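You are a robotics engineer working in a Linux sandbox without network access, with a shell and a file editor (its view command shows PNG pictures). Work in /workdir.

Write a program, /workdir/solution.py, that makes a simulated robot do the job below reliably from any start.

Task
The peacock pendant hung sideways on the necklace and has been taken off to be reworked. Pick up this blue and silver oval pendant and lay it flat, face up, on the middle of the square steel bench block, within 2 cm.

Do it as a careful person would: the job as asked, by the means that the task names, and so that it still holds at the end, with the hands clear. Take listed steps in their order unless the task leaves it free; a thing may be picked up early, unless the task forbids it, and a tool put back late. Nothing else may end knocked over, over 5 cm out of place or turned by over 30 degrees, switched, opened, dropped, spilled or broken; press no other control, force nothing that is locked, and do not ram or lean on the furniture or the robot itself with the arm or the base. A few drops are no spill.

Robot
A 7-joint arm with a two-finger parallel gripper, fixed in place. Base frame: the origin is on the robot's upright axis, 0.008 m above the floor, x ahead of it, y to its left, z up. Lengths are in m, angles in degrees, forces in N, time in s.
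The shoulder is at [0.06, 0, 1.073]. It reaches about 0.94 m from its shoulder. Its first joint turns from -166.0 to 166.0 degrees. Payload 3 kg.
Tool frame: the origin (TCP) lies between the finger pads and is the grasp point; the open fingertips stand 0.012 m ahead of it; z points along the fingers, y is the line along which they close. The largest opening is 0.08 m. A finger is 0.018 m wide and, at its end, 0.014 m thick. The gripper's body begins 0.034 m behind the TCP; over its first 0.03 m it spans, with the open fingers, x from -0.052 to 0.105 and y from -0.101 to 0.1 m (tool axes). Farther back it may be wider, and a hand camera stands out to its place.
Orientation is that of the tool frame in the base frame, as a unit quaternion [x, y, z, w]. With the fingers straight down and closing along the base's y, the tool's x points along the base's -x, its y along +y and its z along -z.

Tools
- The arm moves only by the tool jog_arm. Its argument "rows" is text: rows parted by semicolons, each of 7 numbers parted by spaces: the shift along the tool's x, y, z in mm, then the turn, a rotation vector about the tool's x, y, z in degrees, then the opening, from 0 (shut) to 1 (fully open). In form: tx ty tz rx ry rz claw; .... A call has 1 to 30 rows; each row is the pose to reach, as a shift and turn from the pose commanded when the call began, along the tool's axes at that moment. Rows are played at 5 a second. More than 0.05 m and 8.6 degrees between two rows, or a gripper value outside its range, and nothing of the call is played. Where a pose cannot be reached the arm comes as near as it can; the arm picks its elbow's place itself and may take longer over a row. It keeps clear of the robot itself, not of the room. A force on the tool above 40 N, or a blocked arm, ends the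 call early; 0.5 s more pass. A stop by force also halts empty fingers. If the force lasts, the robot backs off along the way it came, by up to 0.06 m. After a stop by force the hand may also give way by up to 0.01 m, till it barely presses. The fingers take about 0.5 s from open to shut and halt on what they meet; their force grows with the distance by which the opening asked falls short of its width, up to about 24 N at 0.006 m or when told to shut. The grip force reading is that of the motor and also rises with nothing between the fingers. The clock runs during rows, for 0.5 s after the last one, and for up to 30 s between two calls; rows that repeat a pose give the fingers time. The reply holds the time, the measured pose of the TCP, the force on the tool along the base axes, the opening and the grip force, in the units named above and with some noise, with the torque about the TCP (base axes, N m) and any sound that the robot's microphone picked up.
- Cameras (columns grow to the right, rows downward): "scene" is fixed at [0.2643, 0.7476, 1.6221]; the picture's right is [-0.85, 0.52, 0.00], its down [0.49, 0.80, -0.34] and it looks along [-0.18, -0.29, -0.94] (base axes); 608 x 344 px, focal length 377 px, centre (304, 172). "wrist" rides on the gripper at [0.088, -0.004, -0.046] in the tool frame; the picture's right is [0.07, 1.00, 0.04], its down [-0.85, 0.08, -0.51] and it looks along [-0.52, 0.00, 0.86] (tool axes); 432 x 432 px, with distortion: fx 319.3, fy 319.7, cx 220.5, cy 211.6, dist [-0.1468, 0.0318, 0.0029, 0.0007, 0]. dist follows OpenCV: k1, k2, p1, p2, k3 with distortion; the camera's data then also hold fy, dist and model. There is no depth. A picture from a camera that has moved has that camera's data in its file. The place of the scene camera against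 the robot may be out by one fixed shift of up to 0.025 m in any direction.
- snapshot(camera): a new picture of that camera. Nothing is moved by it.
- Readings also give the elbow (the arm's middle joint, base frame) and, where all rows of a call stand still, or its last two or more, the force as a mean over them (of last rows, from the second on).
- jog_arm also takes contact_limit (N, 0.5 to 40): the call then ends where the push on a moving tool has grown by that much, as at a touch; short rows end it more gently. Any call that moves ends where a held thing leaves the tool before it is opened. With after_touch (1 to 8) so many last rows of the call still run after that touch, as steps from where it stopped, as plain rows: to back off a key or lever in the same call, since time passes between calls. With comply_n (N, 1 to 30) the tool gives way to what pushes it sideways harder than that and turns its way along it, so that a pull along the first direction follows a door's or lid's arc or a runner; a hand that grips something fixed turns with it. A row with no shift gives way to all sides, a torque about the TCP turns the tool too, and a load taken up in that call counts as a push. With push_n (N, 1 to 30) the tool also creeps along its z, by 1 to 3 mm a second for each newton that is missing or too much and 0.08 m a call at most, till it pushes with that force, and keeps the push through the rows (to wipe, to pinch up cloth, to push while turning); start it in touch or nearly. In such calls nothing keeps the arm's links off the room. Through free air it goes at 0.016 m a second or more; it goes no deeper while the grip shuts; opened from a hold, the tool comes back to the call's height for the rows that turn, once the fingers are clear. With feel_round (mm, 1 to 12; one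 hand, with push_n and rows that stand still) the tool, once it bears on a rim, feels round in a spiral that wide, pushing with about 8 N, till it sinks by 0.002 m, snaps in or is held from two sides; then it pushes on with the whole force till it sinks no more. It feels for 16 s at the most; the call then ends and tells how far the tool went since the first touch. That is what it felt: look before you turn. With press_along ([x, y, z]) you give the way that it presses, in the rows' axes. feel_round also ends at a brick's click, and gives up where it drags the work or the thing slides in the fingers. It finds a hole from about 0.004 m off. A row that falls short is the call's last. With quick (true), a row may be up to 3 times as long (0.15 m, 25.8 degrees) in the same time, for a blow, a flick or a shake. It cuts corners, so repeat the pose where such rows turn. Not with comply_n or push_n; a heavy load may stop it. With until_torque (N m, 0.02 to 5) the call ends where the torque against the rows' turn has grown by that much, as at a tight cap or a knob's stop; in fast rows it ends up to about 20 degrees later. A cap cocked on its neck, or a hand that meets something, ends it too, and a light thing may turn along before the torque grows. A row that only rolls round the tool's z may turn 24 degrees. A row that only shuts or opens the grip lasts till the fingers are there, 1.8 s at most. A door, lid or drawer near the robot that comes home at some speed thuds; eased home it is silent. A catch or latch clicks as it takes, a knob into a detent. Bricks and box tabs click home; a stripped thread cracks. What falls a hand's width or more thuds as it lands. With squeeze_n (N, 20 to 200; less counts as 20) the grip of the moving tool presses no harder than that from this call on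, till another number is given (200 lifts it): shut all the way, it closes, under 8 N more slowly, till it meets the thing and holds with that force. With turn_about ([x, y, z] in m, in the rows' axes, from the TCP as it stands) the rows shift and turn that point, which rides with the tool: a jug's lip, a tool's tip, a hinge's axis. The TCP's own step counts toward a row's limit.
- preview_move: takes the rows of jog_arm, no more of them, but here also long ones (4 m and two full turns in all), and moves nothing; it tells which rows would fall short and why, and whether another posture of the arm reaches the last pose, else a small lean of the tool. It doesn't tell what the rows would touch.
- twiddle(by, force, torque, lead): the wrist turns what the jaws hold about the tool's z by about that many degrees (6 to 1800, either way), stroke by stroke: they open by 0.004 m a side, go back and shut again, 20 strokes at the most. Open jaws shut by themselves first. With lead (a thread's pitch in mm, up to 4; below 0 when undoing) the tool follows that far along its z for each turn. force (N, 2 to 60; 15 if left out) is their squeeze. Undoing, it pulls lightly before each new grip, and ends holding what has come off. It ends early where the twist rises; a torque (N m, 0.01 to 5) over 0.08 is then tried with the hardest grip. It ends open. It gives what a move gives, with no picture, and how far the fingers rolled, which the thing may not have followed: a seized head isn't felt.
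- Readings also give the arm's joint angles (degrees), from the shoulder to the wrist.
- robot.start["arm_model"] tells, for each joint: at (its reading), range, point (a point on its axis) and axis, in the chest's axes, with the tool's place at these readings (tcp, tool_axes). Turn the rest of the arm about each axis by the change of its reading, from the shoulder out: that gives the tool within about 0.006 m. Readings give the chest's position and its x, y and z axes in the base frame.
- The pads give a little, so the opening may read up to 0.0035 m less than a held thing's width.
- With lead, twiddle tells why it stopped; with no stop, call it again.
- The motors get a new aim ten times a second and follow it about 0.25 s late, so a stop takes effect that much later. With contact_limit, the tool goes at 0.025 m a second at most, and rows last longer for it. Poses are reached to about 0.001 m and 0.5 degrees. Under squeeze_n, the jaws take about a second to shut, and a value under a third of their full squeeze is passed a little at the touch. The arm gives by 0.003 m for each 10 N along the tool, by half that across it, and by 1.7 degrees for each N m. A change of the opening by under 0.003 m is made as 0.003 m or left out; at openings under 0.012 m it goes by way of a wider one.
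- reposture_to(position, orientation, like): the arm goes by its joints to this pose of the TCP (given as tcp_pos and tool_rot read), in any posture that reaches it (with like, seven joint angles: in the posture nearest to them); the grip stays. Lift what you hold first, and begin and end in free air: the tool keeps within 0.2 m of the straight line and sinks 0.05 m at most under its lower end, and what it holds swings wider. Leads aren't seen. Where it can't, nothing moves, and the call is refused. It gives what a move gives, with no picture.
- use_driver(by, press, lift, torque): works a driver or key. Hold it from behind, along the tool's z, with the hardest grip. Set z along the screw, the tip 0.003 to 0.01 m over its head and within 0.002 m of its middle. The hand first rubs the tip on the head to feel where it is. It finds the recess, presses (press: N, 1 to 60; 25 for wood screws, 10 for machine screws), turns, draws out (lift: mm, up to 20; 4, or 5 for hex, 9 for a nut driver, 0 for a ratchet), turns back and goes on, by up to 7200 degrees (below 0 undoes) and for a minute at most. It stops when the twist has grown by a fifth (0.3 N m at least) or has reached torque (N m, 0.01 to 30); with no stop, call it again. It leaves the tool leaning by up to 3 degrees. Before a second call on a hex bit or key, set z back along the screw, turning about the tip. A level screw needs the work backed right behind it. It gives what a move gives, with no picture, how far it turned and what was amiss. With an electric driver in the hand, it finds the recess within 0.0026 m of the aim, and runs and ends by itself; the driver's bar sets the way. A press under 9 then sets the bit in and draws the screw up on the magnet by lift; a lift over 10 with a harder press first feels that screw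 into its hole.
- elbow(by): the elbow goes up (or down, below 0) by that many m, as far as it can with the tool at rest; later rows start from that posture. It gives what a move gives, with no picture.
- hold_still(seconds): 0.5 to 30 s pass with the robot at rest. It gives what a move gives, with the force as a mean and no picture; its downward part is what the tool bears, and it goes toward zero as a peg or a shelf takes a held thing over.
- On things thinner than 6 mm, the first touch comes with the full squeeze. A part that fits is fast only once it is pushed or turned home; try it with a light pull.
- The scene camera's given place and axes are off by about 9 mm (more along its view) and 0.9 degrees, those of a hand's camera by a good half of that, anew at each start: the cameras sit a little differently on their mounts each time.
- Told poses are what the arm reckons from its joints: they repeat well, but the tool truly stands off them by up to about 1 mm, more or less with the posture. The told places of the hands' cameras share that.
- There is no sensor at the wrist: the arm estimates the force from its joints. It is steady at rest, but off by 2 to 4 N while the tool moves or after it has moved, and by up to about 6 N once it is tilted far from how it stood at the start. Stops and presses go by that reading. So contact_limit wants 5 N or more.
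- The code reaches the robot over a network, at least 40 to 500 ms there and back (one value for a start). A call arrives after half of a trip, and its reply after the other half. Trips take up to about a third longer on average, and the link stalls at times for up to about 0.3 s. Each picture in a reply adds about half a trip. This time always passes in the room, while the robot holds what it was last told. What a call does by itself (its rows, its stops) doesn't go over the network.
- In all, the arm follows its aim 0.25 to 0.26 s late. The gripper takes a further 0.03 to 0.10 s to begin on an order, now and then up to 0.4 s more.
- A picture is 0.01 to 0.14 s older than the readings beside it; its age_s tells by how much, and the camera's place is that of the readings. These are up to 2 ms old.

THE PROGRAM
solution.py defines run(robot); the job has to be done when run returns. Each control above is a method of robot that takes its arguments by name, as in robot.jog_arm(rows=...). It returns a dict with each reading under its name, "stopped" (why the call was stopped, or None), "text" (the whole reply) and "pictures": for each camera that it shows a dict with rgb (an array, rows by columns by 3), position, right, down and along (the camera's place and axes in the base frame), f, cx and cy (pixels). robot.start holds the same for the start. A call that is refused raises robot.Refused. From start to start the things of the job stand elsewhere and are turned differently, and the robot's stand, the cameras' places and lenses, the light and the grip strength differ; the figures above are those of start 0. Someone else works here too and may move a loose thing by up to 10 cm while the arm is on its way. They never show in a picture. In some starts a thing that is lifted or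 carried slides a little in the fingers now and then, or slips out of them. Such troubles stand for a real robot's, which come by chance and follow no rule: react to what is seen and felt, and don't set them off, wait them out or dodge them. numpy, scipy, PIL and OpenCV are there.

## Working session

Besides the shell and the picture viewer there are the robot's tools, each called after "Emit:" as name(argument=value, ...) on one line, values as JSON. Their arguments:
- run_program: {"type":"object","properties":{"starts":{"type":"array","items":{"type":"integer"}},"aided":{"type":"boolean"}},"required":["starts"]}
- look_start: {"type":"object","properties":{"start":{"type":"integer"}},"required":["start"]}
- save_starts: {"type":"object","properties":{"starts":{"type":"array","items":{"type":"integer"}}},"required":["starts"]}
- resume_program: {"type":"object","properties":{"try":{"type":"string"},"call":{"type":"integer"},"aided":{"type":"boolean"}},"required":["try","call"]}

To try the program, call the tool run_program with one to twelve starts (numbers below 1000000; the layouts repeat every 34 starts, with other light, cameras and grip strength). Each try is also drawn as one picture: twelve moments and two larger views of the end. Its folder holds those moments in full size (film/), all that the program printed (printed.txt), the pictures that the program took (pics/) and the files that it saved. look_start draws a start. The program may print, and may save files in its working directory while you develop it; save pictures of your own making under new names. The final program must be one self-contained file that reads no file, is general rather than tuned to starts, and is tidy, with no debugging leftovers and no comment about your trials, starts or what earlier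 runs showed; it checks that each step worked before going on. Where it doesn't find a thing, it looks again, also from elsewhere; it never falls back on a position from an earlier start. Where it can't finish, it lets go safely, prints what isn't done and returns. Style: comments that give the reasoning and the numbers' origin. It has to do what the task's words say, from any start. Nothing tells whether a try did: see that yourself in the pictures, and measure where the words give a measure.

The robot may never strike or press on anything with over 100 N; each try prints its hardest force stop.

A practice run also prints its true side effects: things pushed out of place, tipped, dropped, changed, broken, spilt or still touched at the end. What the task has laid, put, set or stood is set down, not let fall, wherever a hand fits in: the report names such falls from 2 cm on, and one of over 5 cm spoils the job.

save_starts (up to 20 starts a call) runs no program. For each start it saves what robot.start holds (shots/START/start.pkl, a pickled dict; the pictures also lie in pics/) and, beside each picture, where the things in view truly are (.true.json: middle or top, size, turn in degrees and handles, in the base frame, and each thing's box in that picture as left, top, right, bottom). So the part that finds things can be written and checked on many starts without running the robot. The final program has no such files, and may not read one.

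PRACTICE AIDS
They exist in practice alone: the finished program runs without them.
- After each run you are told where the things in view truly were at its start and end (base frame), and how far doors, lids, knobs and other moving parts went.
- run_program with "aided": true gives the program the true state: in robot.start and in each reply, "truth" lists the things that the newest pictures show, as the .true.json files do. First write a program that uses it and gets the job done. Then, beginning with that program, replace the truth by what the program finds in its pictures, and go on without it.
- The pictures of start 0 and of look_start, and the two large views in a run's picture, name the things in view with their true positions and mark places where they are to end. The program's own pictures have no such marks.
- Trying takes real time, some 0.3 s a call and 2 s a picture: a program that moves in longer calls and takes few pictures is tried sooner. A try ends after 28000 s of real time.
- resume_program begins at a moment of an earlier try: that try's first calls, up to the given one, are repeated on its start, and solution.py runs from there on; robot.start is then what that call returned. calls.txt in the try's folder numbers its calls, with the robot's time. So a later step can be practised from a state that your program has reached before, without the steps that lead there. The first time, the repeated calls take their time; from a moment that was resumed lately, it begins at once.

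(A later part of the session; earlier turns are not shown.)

View /tmp/seq.png

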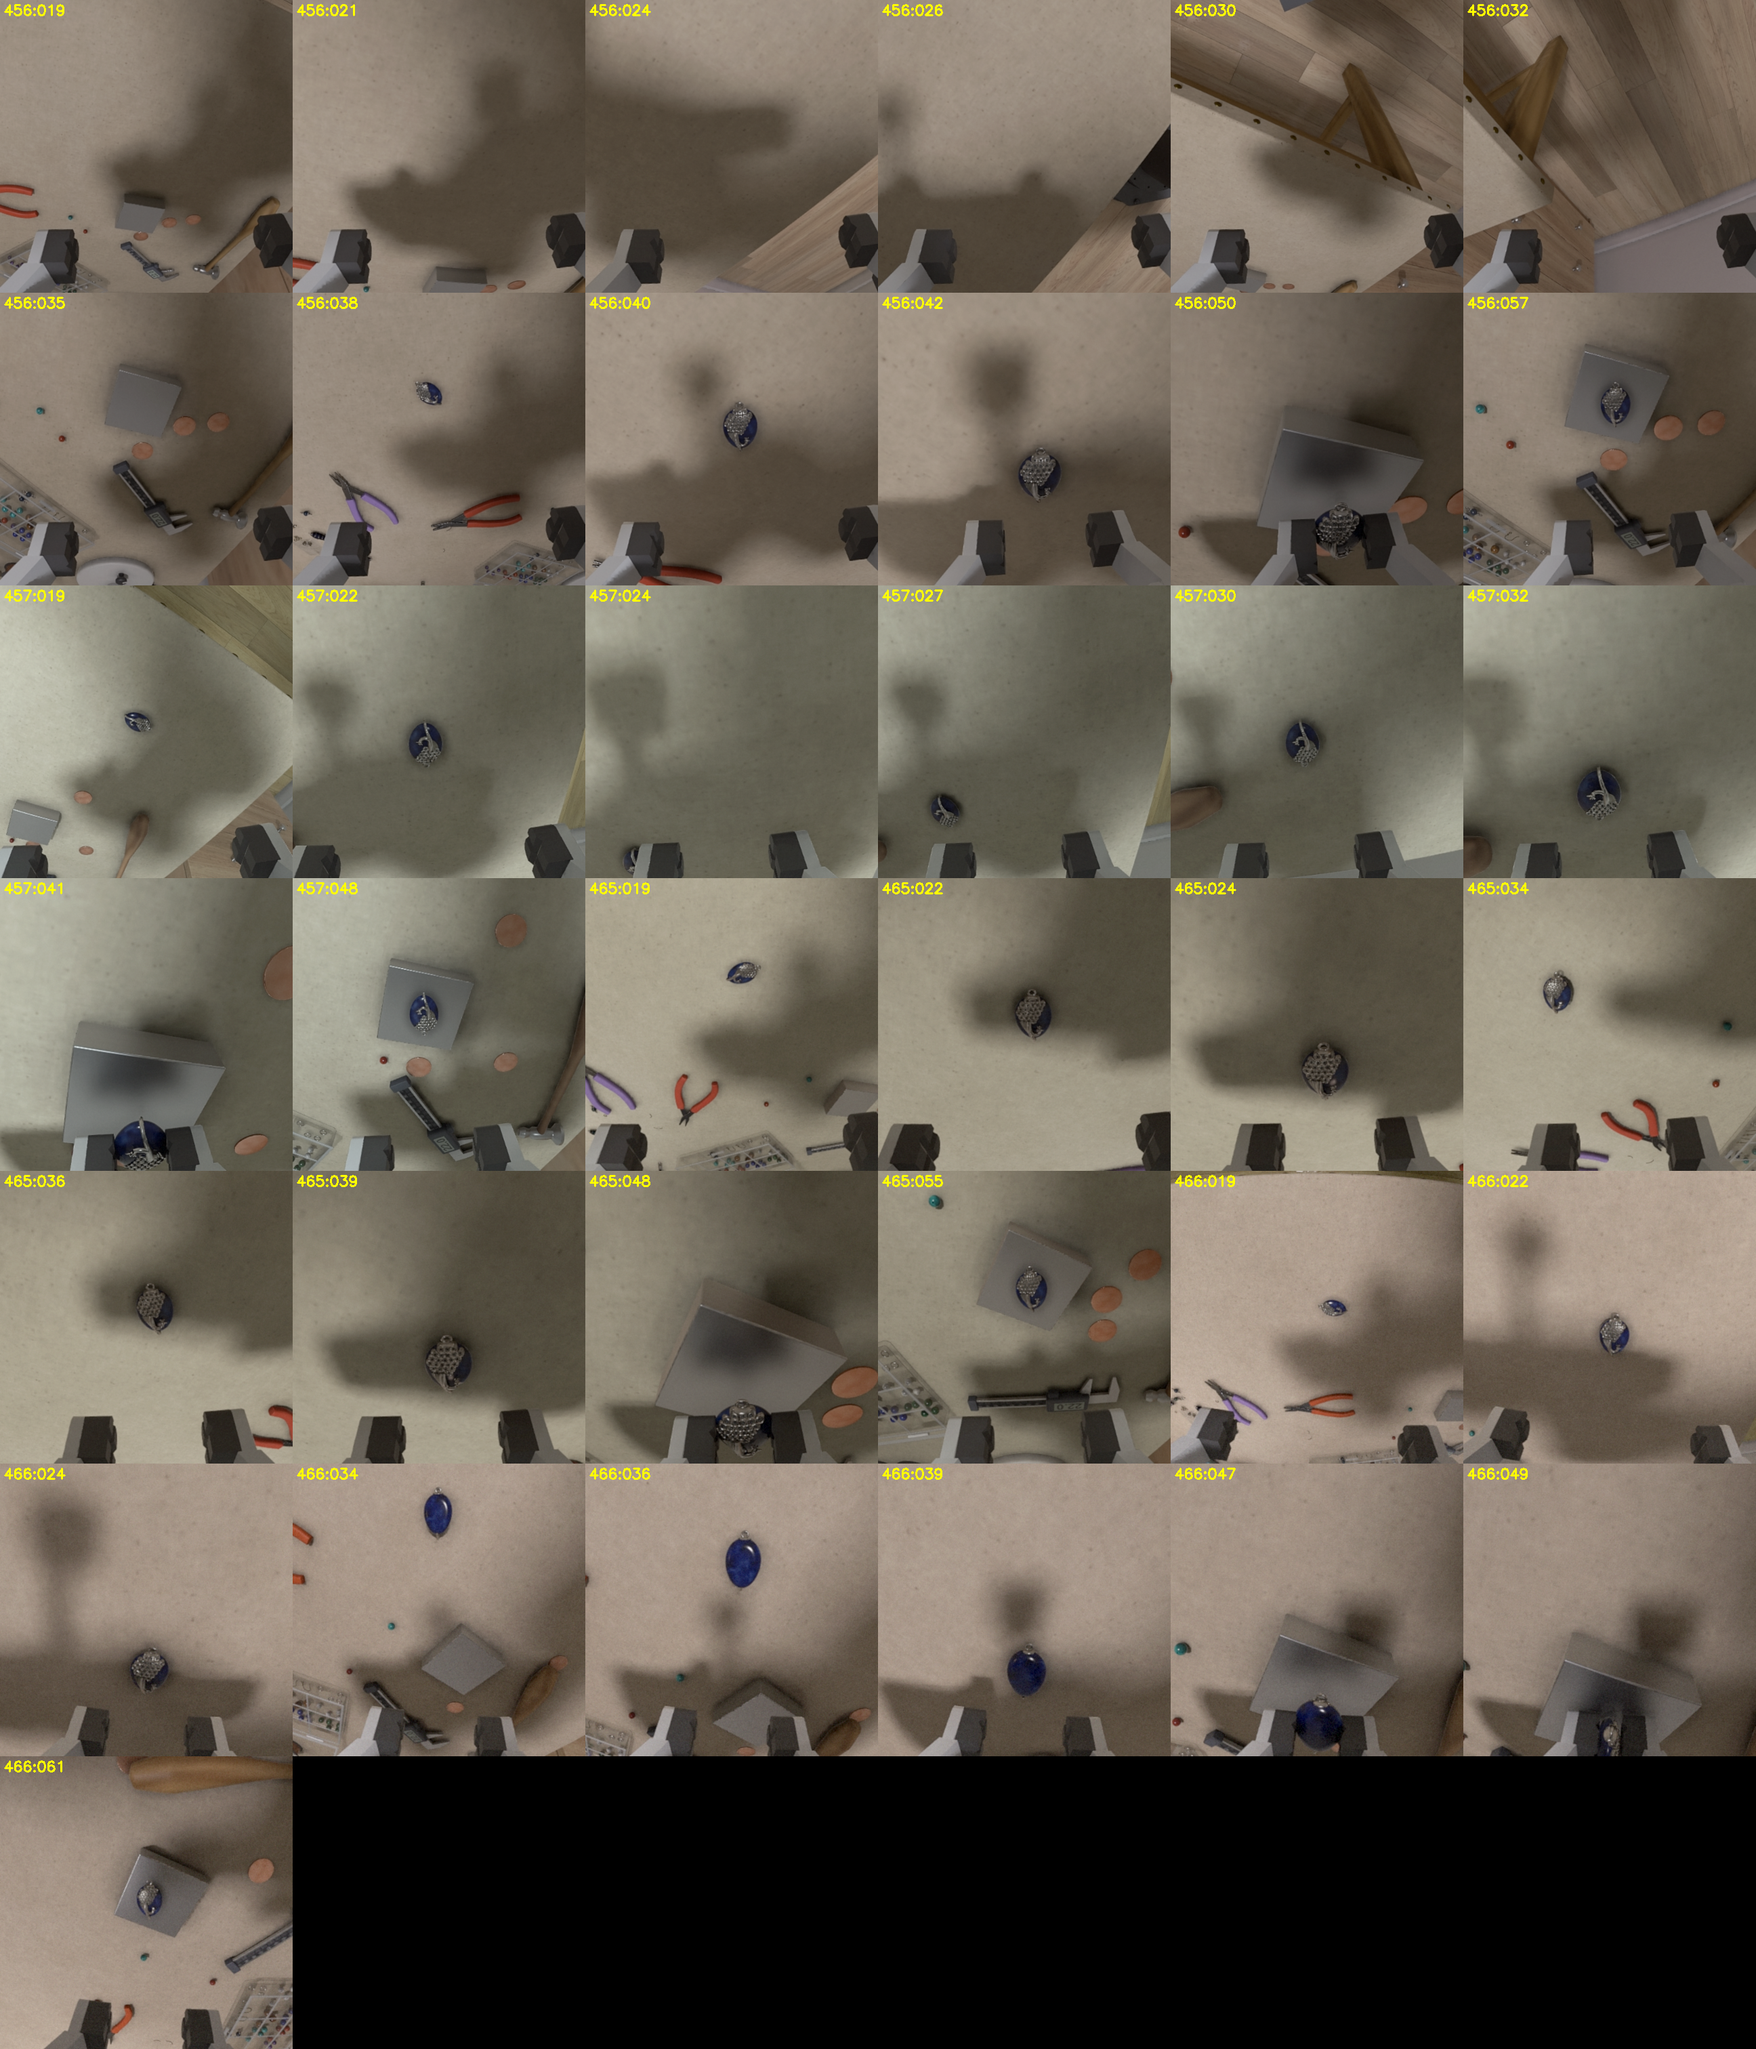

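```bash
cd /workdir && python - <<'E'
import glob,cv2,numpy as np
fs=sorted(glob.glob('runs/051_start456/pics/*.png'))[:14]
print(fs)
ims=[]
for f in fs:
    im=cv2.imread(f); im=np.uint8(255*(im/255.)**0.75)
    if im.shape[1]!=432:
        c=np.zeros((432,432,3),np.uint8); r=cv2.resize(im,(432,244)); c[:244]=r; im=c
    cv2.putText(im,f.split('/')[-1],(5,22),0,0.7,(0,255,255),2); ims.append(im)
ims=ims[:12]
cv2.imwrite('/tmp/a.png',np.vstack([np.hstack(ims[i:i+4]) for i in range(0,12,4)]))
E
cut -c1-150 runs/051_start456/calls.txt | head -40; cut -c1-200 runs/051_start465/calls.txt | sed -n 15,35p
```

```text
['runs/051_start456/pics/000_scene.png', 'runs/051_start456/pics/000_wrist.png', 'runs/051_start456/pics/004_wrist.png', 'runs/051_start456/pics/006_wrist.png', 'runs/051_start456/pics/008_wrist.png', 'runs/051_start456/pics/011_wrist.png', 'runs/051_start456/pics/013_wrist.png', 'runs/051_start456/pics/017_wrist.png', 'runs/051_start456/pics/019_wrist.png', 'runs/051_start456/pics/021_wrist.png', 'runs/051_start456/pics/024_wrist.png', 'runs/051_start456/pics/026_wrist.png', 'runs/051_start456/pics/030_wrist.png', 'runs/051_start456/pics/032_wrist.png']
1 1.8 s reposture_to
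2 5.8 s jog_arm
3 6.1 s snapshot
4 7.4 s jog_arm
5 7.5 s snapshot
6 9.3 s jog_arm
7 9.4 s snapshot
8 13.3 s jog_arm
9 13.5 s snapshot
10 15.2 s jog_arm
11 15.3 s snapshot
12 17.0 s jog_arm
13 21.9 s jog_arm
14 22.0 s snapshot
15 23.4 s jog_arm
16 23.5 s snapshot
17 25.3 s jog_arm
18 25.5 s snapshot
19 29.4 s jog_arm
20 29.5 s snapshot
21 31.2 s jog_arm
22 31.3 s snapshot
23 33.0 s jog_arm
24 38.1 s jog_arm
25 38.2 s snapshot
26 40.9 s jog_arm
27 41.0 s snapshot
28 41.2 s snapshot
29 45.6 s jog_arm
30 45.8 s snapshot
31 49.5 s jog_arm
32 49.6 s snapshot
33 51.9 s jog_arm
34 52.0 s snapshot
35 53.7 s jog_arm
36 53.9 s snapshot
37 57.7 s jog_arm
38 58.6 s jog_arm
39 60.9 s jog_arm
40 62.7 s jog_arm
15 25.0 s jog_arm
16 25.1 s snapshot
17 28.1 s jog_arm
18 28.2 s snapshot
19 29.9 s jog_arm
20 30.0 s snapshot
21 33.8 s jog_arm
22 34.6 s jog_arm
23 36.8 s jog_arm
24 38.5 s jog_arm
25 39.8 s jog_arm
26 41.0 s jog_arm
27 42.2 s jog_arm
28 42.3 s snapshot
29 44.5 s jog_arm
30 44.6 s snapshot
31 46.3 s jog_arm
32 46.4 s snapshot
33 50.2 s jog_arm
34 51.0 s jog_arm
35 53.4 s jog_arm
```

View /tmp/a.png

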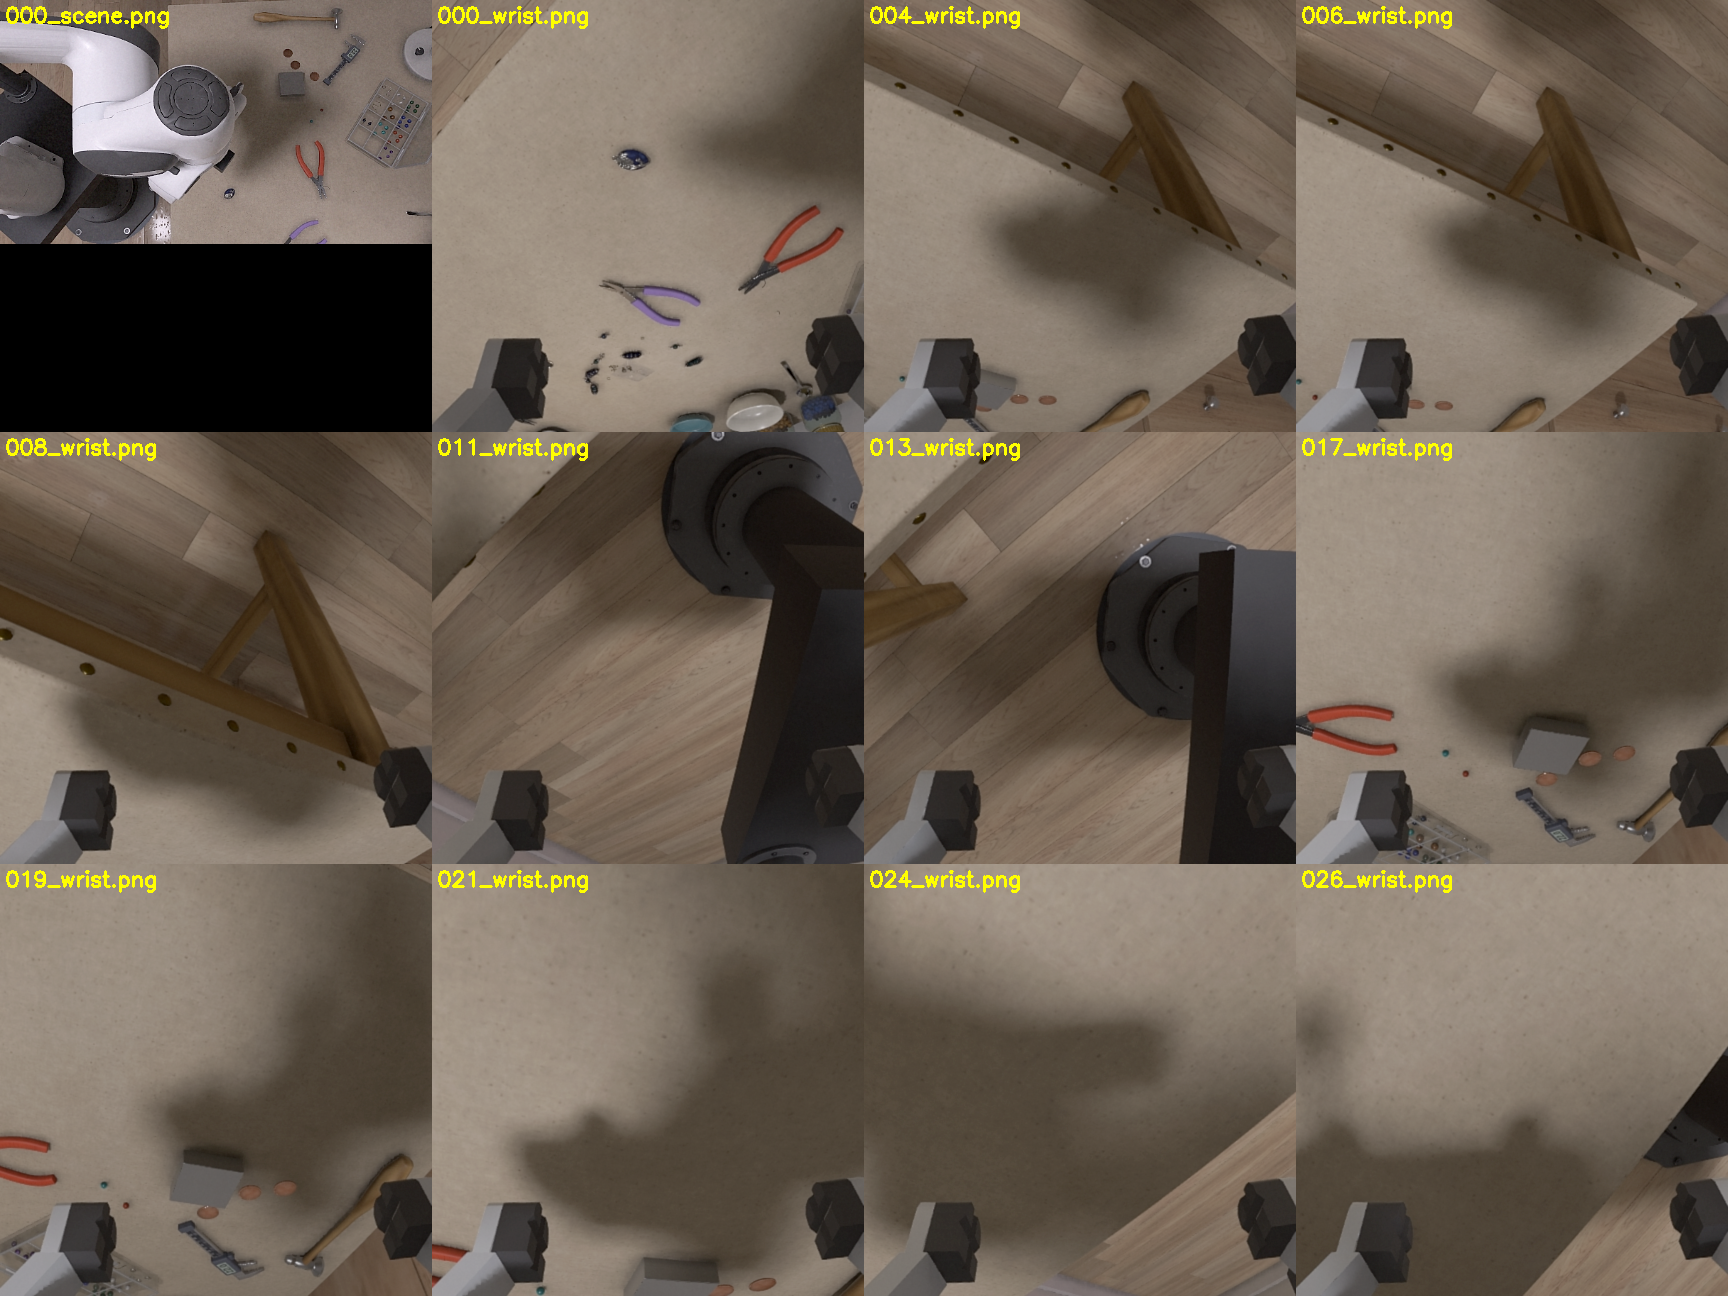

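Emit:
run_program(starts=[442,444,446,447,451,452,453,454,455,459,460])

```text
start 442: the program ran to its end; ended at 57 s after 33 calls; force stops 0; side effects: none; picture: runs/052_start442/film.png
truly, at the start (base frame, m): peacock pendant middle [0.299, 0.437, 0.757], turned 134.0 degrees; bench block face top [0.362, 0.672, 0.771], turned -54.0 degrees
truly, at the end (base frame, m): peacock pendant middle [0.363, 0.67, 0.776], turned 156.0 degrees; bench block face top [0.362, 0.672, 0.771], turned -54.0 degrees; turquoise bead middle [0.421, 0.558, 0.756], turned 60.0 degrees; steel bench block middle [0.362, 0.672, 0.761], turned -48.0 degrees; copper disc middle [0.246, 0.691, 0.752], turned -66.0 degrees; copper disc middle [0.318, 0.745, 0.752], turned -41.0 degrees; copper disc middle [0.357, 0.774, 0.752], turned 10.0 degrees; flat-nose pliers middle [0.559, 0.606, 0.756], turned 21.0 degrees; flat-nose pliers handle middle [0.538, 0.637, 0.756], turned to -0.0 degrees (shut 17.0, open 0.0); carnelian bead middle [0.537, 0.691, 0.756], turned 3.0 degrees; digital caliper middle [0.463, 0.826, 0.756], turned -81.0 degrees; stone bead link middle [0.587, 0.745, 0.76], turned -82.0 degrees; caliper slide middle [0.471, 0.856, 0.758], slid to 0.022 (shut 0.0, open 0.1); chain-nose pliers middle [0.634, 0.393, 0.756], turned -82.0 degrees; stone bead link middle [0.603, 0.745, 0.76], turned -107.0 degrees; chasing hammer middle [0.282, 0.836, 0.764], turned 86.0 degrees
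truly, parts that move: flat-nose pliers handle turns from 17 (shut) to 0 (open) degrees: -0 at the start, -0 to -0 on the way, -0 at the end; chain-nose pliers handle turns from 17 (shut) to 0 (open) degrees: -0 at the start, -0 to -0 on the way, -0 at the end; caliper slide slides from 0 (shut) to 100 (open) mm: 22 at the start, 22 to 22 on the way, 22 at the end
Done: the pendant lies face up on the middle of the bench block.

start 444: the program ran to its end; ended at 53 s after 33 calls; force stops 0; side effects: none; picture: runs/052_start444/film.png
truly, at the start (base frame, m): peacock pendant middle [0.164, 0.454, 0.766], turned -142.0 degrees; bench block face top [0.314, 0.704, 0.779], turned -56.0 degrees
truly, at the end (base frame, m): peacock pendant middle [0.313, 0.704, 0.785], turned 161.0 degrees; bench block face top [0.314, 0.704, 0.779], turned -56.0 degrees; steel bench block middle [0.314, 0.704, 0.77], turned -50.0 degrees; turquoise bead middle [0.431, 0.633, 0.764], turned -47.0 degrees; flat-nose pliers handle middle [0.455, 0.529, 0.765], turned to -0.0 degrees (shut 17.0, open 0.0); copper disc middle [0.224, 0.769, 0.761], turned -67.0 degrees; copper disc middle [0.272, 0.781, 0.761], turned -77.0 degrees; flat-nose pliers middle [0.488, 0.534, 0.765], turned 84.0 degrees; copper disc middle [0.276, 0.811, 0.761], turned -81.0 degrees; carnelian bead middle [0.469, 0.721, 0.764], turned -46.0 degrees; chain-nose pliers middle [0.566, 0.43, 0.765], turned -61.0 degrees; stone bead link middle [0.548, 0.709, 0.769], turned -63.0 degrees; caliper slide middle [0.386, 0.866, 0.767], slid to 0.022 (shut 0.0, open 0.1); stone bead link middle [0.563, 0.714, 0.769], turned -88.0 degrees; chasing hammer middle [0.184, 0.878, 0.773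], turned 21.0 degrees; ear wire middle [0.537, 0.77, 0.765], turned -65.0 degrees
truly, parts that move: flat-nose pliers handle turns from 17 (shut) to 0 (open) degrees: -0 at the start, -0 to -0 on the way, -0 at the end; chain-nose pliers handle turns from 17 (shut) to 0 (open) degrees: -0 at the start, -0 to -0 on the way, -0 at the end; caliper slide slides from 0 (shut) to 100 (open) mm: 22 at the start, 22 to 22 on the way, 22 at the end; white task lamp switch turns from 0 (shut) to 60 (open) degrees: 60 at the start, 60 to 60 on the way, 60 at the end
Done: the pendant lies face up on the middle of the bench block.

start 446: the program ran to its end; ended at 85 s after 57 calls; force stops 1, the hardest at 40 N; side effects: none; picture: runs/052_start446/film.png
truly, at the start (base frame, m): peacock pendant middle [0.204, 0.528, 0.769], turned 176.0 degrees; bench block face top [0.392, 0.723, 0.782], turned -37.0 degrees
truly, at the end (base frame, m): peacock pendant middle [0.395, 0.724, 0.788], turned 156.0 degrees; bench block face top [0.392, 0.723, 0.782], turned -37.0 degrees; turquoise bead middle [0.405, 0.611, 0.767], turned 3.0 degrees; copper disc middle [0.317, 0.724, 0.764], turned -67.0 degrees; steel bench block middle [0.392, 0.723, 0.772], turned -31.0 degrees; carnelian bead middle [0.475, 0.666, 0.767], turned -9.0 degrees; copper disc middle [0.296, 0.764, 0.764], turned -12.0 degrees; flat-nose pliers handle middle [0.558, 0.594, 0.767], turned to -0.0 degrees (shut 17.0, open 0.0); flat-nose pliers middle [0.592, 0.583, 0.767], turned 59.0 degrees; copper disc middle [0.402, 0.837, 0.764], turned -76.0 degrees; howlite bead middle [0.585, 0.75, 0.771], turned -14.0 degrees; howlite bead middle [0.59, 0.766, 0.771],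 turned 127.0 degrees; ear wire middle [0.628, 0.705, 0.767], turned -6.0 degrees; howlite bead middle [0.615, 0.742, 0.771], turned 80.0 degrees; howlite bead middle [0.604, 0.761, 0.771], turned 33.0 degrees; jasper bead middle [0.593, 0.787, 0.772], turned -14.0 degrees
truly, parts that move: flat-nose pliers handle turns from 17 (shut) to 0 (open) degrees: -0 at the start, -0 to -0 on the way, -0 at the end; chain-nose pliers handle turns from 17 (shut) to 0 (open) degrees: -0 at the start, -0 to -0 on the way, -0 at the end; caliper slide slides from 0 (shut) to 100 (open) mm: 22 at the start, 22 to 22 on the way, 22 at the end
Done: the pendant lies face up on the middle of the bench block.

start 447: the program ran to its end; ended at 1 s after 3 calls; force stops 0; side effects: none; picture: runs/052_start447/film.png
truly, at the start (base frame, m): peacock pendant middle [0.06, 0.604, 0.762], turned -99.0 degrees; bench block face top [0.259, 0.69, 0.775], turned -45.0 degrees
truly, at the end (base frame, m): peacock pendant middle [0.06, 0.604, 0.762], turned -99.0 degrees; bench block face top [0.259, 0.69, 0.775], turned -45.0 degrees
Not done: it found no way there; nothing moved.

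start 451: the program ran to its end; ended at 186 s after 133 calls; force stops 0; side effects: none; picture: runs/052_start451/film.png
truly, at the start (base frame, m): peacock pendant middle [0.115, 0.653, 0.771], turned -123.0 degrees; bench block face top [0.419, 0.686, 0.784], turned -49.0 degrees
truly, at the end (base frame, m): peacock pendant middle [0.418, 0.686, 0.79], turned 153.0 degrees; bench block face top [0.419, 0.686, 0.784], turned -49.0 degrees; steel bench block middle [0.419, 0.686, 0.774], turned -43.0 degrees; turquoise bead middle [0.478, 0.642, 0.769], turned 40.0 degrees; carnelian bead middle [0.486, 0.707, 0.769], turned -40.0 degrees; flat-nose pliers middle [0.592, 0.551, 0.769], turned -29.0 degrees; copper disc middle [0.342, 0.774, 0.766], turned -28.0 degrees; copper disc middle [0.43, 0.773, 0.766], turned -80.0 degrees; copper disc middle [0.372, 0.79, 0.766], turned 5.0 degrees; flat-nose pliers handle middle [0.601, 0.584, 0.769], turned to -0.0 degrees (shut 17.0, open 0.0); howlite bead middle [0.585, 0.699, 0.773], turned -34.0 degrees; howlite bead middle [0.611, 0.681, 0.773], turned 60.0 degrees; howlite bead middle [0.607, 0.703, 0.773], turned 13.0 degrees; tiger eye bead middle [0.627, 0.671, 0.775], turned 13.0 degrees; chasing hammer middle [0.278, 0.796, 0.777], turned 52.0 degrees; stone bead link middle [0.658, 0.6, 0.773], turned -24.0 degrees
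truly, parts that move: flat-nose pliers handle turns from 17 (shut) to 0 (open) degrees: -0 at the start, -0 to -0 on the way, -0 at the end; chain-nose pliers handle turns from 17 (shut) to 0 (open) degrees: -0 at the start, -0 to -0 on the way, -0 at the end; caliper slide slides from 0 (shut) to 100 (open) mm: 22 at the start, 22 to 22 on the way, 22 at the end; large jump ring end turns from 0 (shut) to 35 (open) degrees: -0 at the start, -0 to -0 on the way, -0 at the end; large jump ring end turns from 0 (shut) to 35 (open) degrees: 0 at the start, 0 to 0 on the way, 0 at the end; large jump ring end turns from 0 (shut) to 35 (open) degrees: 0 at the start, 0 to 0 on the way, 0 at the end
Done: the pendant lies face up on the middle of the bench block.

start 452: the program ran to its end; ended at 51 s after 33 calls; force stops 0; side effects: none; picture: runs/052_start452/film.png
truly, at the start (base frame, m): peacock pendant middle [0.068, 0.484, 0.769], turned 158.0 degrees; bench block face top [0.252, 0.695, 0.782], turned -58.0 degrees
truly, at the end (base frame, m): peacock pendant middle [0.254, 0.695, 0.788], turned 163.0 degrees; bench block face top [0.252, 0.695, 0.782], turned -58.0 degrees; turquoise bead middle [0.27, 0.591, 0.767], turned -6.0 degrees; steel bench block middle [0.252, 0.695, 0.772], turned -52.0 degrees; copper disc middle [0.131, 0.723, 0.764], turned -41.0 degrees; flat-nose pliers handle middle [0.402, 0.593, 0.768], turned to -0.0 degrees (shut 17.0, open 0.0); carnelian bead middle [0.391, 0.672, 0.767], turned -7.0 degrees; copper disc middle [0.182, 0.774, 0.764], turned 19.0 degrees; flat-nose pliers middle [0.44, 0.589, 0.767], turned 72.0 degrees; copper disc middle [0.23, 0.793, 0.764], turned 10.0 degrees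; howlite bead middle [0.423, 0.77, 0.771], turned -24.0 degrees; howlite bead middle [0.451, 0.757, 0.771], turned 70.0 degrees; tiger eye bead middle [0.467, 0.75, 0.773], turned 23.0 degrees; caliper slide middle [0.291, 0.872, 0.769], slid to 0.022 (shut 0.0, open 0.1); digital caliper middle [0.317, 0.855, 0.767], turned -9.0 degrees; stone bead link middle [0.509, 0.688, 0.771], turned -14.0 degrees
truly, parts that move: flat-nose pliers handle turns from 17 (shut) to 0 (open) degrees: -0 at the start, -0 to -0 on the way, -0 at the end; caliper slide slides from 0 (shut) to 100 (open) mm: 22 at the start, 22 to 22 on the way, 22 at the end; bead box lid turns from 0 (shut) to 105 (open) degrees: 105 at the start, 105 to 105 on the way, 105 at the end; chain-nose pliers handle turns from 17 (shut) to 0 (open) degrees: -0 at the start, -0 to -0 on the way, -0 at the end; large jump ring end turns from 0 (shut) to 35 (open) degrees: 0 at the start, 0 to 0 on the way, 0 at the end; large jump ring end turns from 0 (shut) to 35 (open) degrees: -0 at the start, -0 to -0 on the way, -0 at the end
Done: the pendant lies face up on the middle of the bench block.

start 453: the program ran to its end; ended at 57 s after 34 calls; force stops 0; side effects: none; picture: runs/052_start453/film.png
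truly, at the start (base frame, m): peacock pendant middle [0.221, 0.686, 0.762], turned -147.0 degrees; bench block face top [0.467, 0.651, 0.775], turned -62.0 degrees
truly, at the end (base frame, m): peacock pendant middle [0.468, 0.649, 0.781], turned 148.0 degrees; bench block face top [0.467, 0.651, 0.775], turned -62.0 degrees; copper disc middle [0.368, 0.649, 0.757], turned -56.0 degrees; steel bench block middle [0.467, 0.651, 0.766], turned -56.0 degrees; flat-nose pliers middle [0.559, 0.473, 0.761], turned -5.0 degrees; turquoise bead middle [0.528, 0.593, 0.76], turned -40.0 degrees; flat-nose pliers handle middle [0.554, 0.511, 0.761], turned to -0.0 degrees (shut 17.0, open 0.0); copper disc middle [0.508, 0.699, 0.757], turned -65.0 degrees; copper disc middle [0.439, 0.74, 0.757], turned -87.0 degrees; carnelian bead middle [0.623, 0.587, 0.76], turned -17.0 degrees; digital caliper middle [0.579, 0.721, 0.761], turned -70.0 degrees; caliper slide middle [0.581, 0.752, 0.763], slid to 0.022 (shut 0.0, open 0.1); chasing hammer middle [0.401, 0.802, 0.769], turned 54.0 degrees
truly, parts that move: flat-nose pliers handle turns from 17 (shut) to 0 (open) degrees: -0 at the start, -0 to -0 on the way, -0 at the end; caliper slide slides from 0 (shut) to 100 (open) mm: 22 at the start, 22 to 22 on the way, 22 at the end; chain-nose pliers handle turns from 17 (shut) to 0 (open) degrees: -0 at the start, -0 to -0 on the way, -0 at the end
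Done: the pendant lies face up on the middle of the bench block.

start 454: the program ran to its end; ended at 70 s after 41 calls; force stops 1, the hardest at 40 N; side effects: none; picture: runs/052_start454/film.png
truly, at the start (base frame, m): peacock pendant middle [0.268, 0.39, 0.759], turned -30.0 degrees; bench block face top [0.301, 0.674, 0.772], turned -60.0 degrees
truly, at the end (base frame, m): peacock pendant middle [0.301, 0.673, 0.778], turned -22.0 degrees; bench block face top [0.301, 0.674, 0.772], turned -60.0 degrees; turquoise bead middle [0.355, 0.605, 0.757], turned -40.0 degrees; steel bench block middle [0.301, 0.674, 0.762], turned -54.0 degrees; carnelian bead middle [0.434, 0.617, 0.757], turned -15.0 degrees; copper disc middle [0.27, 0.748, 0.754], turned -100.0 degrees; flat-nose pliers handle middle [0.447, 0.595, 0.757], turned to -0.0 degrees (shut 17.0, open 0.0); copper disc middle [0.273, 0.775, 0.754], turned -60.0 degrees; flat-nose pliers middle [0.482, 0.588, 0.757], turned 66.0 degrees; copper disc middle [0.304, 0.786, 0.754], turned -60.0 degrees; digital caliper middle [0.361, 0.78, 0.757], turned -82.0 degrees; caliper slide middle [0.37, 0.81, 0.759], slid to 0.022 (shut 0.0, open 0.1); chasing hammer middle [0.228, 0.803, 0.765], turned 78.0 degrees; stone bead link middle [0.525, 0.764, 0.761], turned -92.0 degrees; stone bead link middle [0.54, 0.76, 0.761], turned -117.0 degrees; turquoise bead middle [0.56, 0.74, 0.762], turned 86.0 degrees
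truly, parts that move: flat-nose pliers handle turns from 17 (shut) to 0 (open) degrees: -0 at the start, -0 to -0 on the way, -0 at the end; caliper slide slides from 0 (shut) to 100 (open) mm: 22 at the start, 22 to 22 on the way, 22 at the end; chain-nose pliers handle turns from 17 (shut) to 0 (open) degrees: -0 at the start, -0 to -0 on the way, -0 at the end; bead box catch turns from 0 (shut) to 30 (open) degrees: -0 at the start, -0 to -0 on the way, -0 at the end; bead box lid turns from 0 (shut) to 105 (open) degrees: 105 at the start, 105 to 105 on the way, 105 at the end
Done: the pendant lies face up on the middle of the bench block.

start 455: the program ran to its end; ended at 62 s after 40 calls; force stops 0; side effects: none; picture: runs/052_start455/film.png
truly, at the start (base frame, m): peacock pendant middle [0.294, 0.568, 0.768], turned -170.0 degrees; bench block face top [0.365, 0.701, 0.782], turned -40.0 degrees; copper disc middle [0.267, 0.732, 0.763], turned 6.0 degrees
truly, at the end (base frame, m): peacock pendant middle [0.367, 0.7, 0.787], turned 158.0 degrees; bench block face top [0.365, 0.701, 0.782], turned -40.0 degrees; flat-nose pliers handle middle [0.429, 0.532, 0.767], turned to -0.0 degrees (shut 17.0, open 0.0); steel bench block middle [0.365, 0.701, 0.772], turned -34.0 degrees; turquoise bead middle [0.436, 0.64, 0.767], turned -32.0 degrees; flat-nose pliers middle [0.467, 0.534, 0.767], turned 80.0 degrees; copper disc middle [0.267, 0.732, 0.763], turned 6.0 degrees; copper disc middle [0.3, 0.76, 0.763], turned 1.0 degrees; copper disc middle [0.327, 0.784, 0.763], turned -91.0 degrees; digital caliper middle [0.43, 0.824, 0.767], turned -26.0 degrees; caliper slide middle [0.411, 0.848, 0.769], slid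 to 0.022 (shut 0.0, open 0.1); stone bead link middle [0.63, 0.681, 0.771], turned -78.0 degrees; stone bead link middle [0.646, 0.682, 0.771], turned -103.0 degrees; ear wire middle [0.635, 0.744, 0.767], turned -80.0 degrees; turquoise bead middle [0.668, 0.698, 0.772], turned 6.0 degrees; chain-nose pliers middle [0.667, 0.349, 0.767], turned -66.0 degrees
truly, parts that move: flat-nose pliers handle turns from 17 (shut) to 0 (open) degrees: -0 at the start, -0 to -0 on the way, -0 at the end; caliper slide slides from 0 (shut) to 100 (open) mm: 22 at the start, 22 to 22 on the way, 22 at the end; white task lamp switch turns from 0 (shut) to 60 (open) degrees: 60 at the start, 60 to 60 on the way, 60 at the end; chain-nose pliers handle turns from 17 (shut) to 0 (open) degrees: -0 at the start, -0 to -0 on the way, -0 at the end
Done: the pendant lies face up on the middle of the bench block.

start 459: the program ran to its end; ended at 56 s after 40 calls; force stops 0; side effects: none; picture: runs/052_start459/film.png
truly, at the start (base frame, m): peacock pendant middle [0.191, 0.363, 0.767], turned -70.0 degrees; bench block face top [0.291, 0.693, 0.781], turned -59.0 degrees; copper disc middle [0.147, 0.726, 0.762], turned -57.0 degrees; copper disc middle [0.18, 0.746, 0.762], turned -89.0 degrees
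truly, at the end (base frame, m): peacock pendant middle [0.294, 0.693, 0.786], turned -19.0 degrees; bench block face top [0.291, 0.693, 0.781], turned -59.0 degrees; steel bench block middle [0.291, 0.693, 0.771], turned -53.0 degrees; turquoise bead middle [0.365, 0.644, 0.765], turned 11.0 degrees; flat-nose pliers middle [0.402, 0.518, 0.766], turned -6.0 degrees; flat-nose pliers handle middle [0.398, 0.555, 0.766], turned to -0.0 degrees (shut 17.0, open 0.0); carnelian bead middle [0.407, 0.634, 0.765], turned -17.0 degrees; copper disc middle [0.147, 0.726, 0.762], turned -57.0 degrees; copper disc middle [0.18, 0.746, 0.762], turned -89.0 degrees; copper disc middle [0.289, 0.777, 0.762], turned -21.0 degrees; digital caliper middle [0.363, 0.82, 0.766], turned -43.0 degrees; caliper slide middle [0.351, 0.848, 0.768], slid to 0.022 (shut 0.0, open 0.1); ear wire middle [0.523, 0.716, 0.766], turned -60.0 degrees; chasing hammer middle [0.116, 0.845, 0.774], turned 33.0 degrees; tiger eye bead middle [0.552, 0.731, 0.771], turned -21.0 degrees; bead organiser box middle [0.572, 0.697, 0.775], turned -68.0 degrees
truly, parts that move: flat-nose pliers handle turns from 17 (shut) to 0 (open) degrees: -0 at the start, -0 to -0 on the way, -0 at the end; caliper slide slides from 0 (shut) to 100 (open) mm: 22 at the start, 22 to 22 on the way, 22 at the end; chain-nose pliers handle turns from 17 (shut) to 0 (open) degrees: -0 at the start, -0 to -0 on the way, -0 at the end; white task lamp switch turns from 0 (shut) to 60 (open) degrees: 60 at the start, 60 to 60 on the way, 60 at the end; large jump ring end turns from 0 (shut) to 35 (open) degrees: 0 at the start, 0 to 0 on the way, 0 at the end
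Done: the pendant lies face up on the middle of the bench block.

start 460: the program ran to its end; ended at 68 s after 39 calls; force stops 0; side effects: none; picture: runs/052_start460/film.png
truly, at the start (base frame, m): peacock pendant middle [0.301, 0.417, 0.758], turned -54.0 degrees; bench block face top [0.311, 0.696, 0.771], turned -21.0 degrees; copper disc middle [0.189, 0.67, 0.753], turned -19.0 degrees
truly, at the end (base frame, m): peacock pendant middle [0.312, 0.697, 0.777], turned -22.0 degrees; bench block face top [0.311, 0.696, 0.771], turned -21.0 degrees; turquoise bead middle [0.324, 0.587, 0.756], turned 51.0 degrees; steel bench block middle [0.311, 0.696, 0.762], turned -15.0 degrees; copper disc middle [0.189, 0.67, 0.753], turned -19.0 degrees; flat-nose pliers middle [0.457, 0.625, 0.757], turned -7.0 degrees; carnelian bead middle [0.382, 0.729, 0.756], turned -79.0 degrees; flat-nose pliers handle middle [0.453, 0.658, 0.757], turned to -0.0 degrees (shut 17.0, open 0.0); copper disc middle [0.33, 0.772, 0.753], turned -56.0 degrees; copper disc middle [0.222, 0.797, 0.753], turned -98.0 degrees; stone bead link middle [0.516, 0.74, 0.76], turned -62.0 degrees; digital caliper middle [0.346, 0.865, 0.757], turned -60.0 degrees; stone bead link middle [0.531, 0.745, 0.76], turned -87.0 degrees; turquoise bead middle [0.557, 0.737, 0.761], turned 116.0 degrees; chain-nose pliers middle [0.589, 0.411, 0.757], turned -20.0 degrees; caliper slide middle [0.343, 0.896, 0.759], slid to 0.022 (shut 0.0, open 0.1)
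truly, parts that move: flat-nose pliers handle turns from 17 (shut) to 0 (open) degrees: -0 at the start, -0 to -0 on the way, -0 at the end; chain-nose pliers handle turns from 17 (shut) to 0 (open) degrees: -0 at the start, -0 to -0 on the way, -0 at the end; bead box lid turns from 0 (shut) to 105 (open) degrees: 92.7 at the start, 92.7 to 92.7 on the way, 92.7 at the end; caliper slide slides from 0 (shut) to 100 (open) mm: 22 at the start, 22 to 22 on the way, 22 at the end
Done: the pendant lies face up on the middle of the bench block.
```

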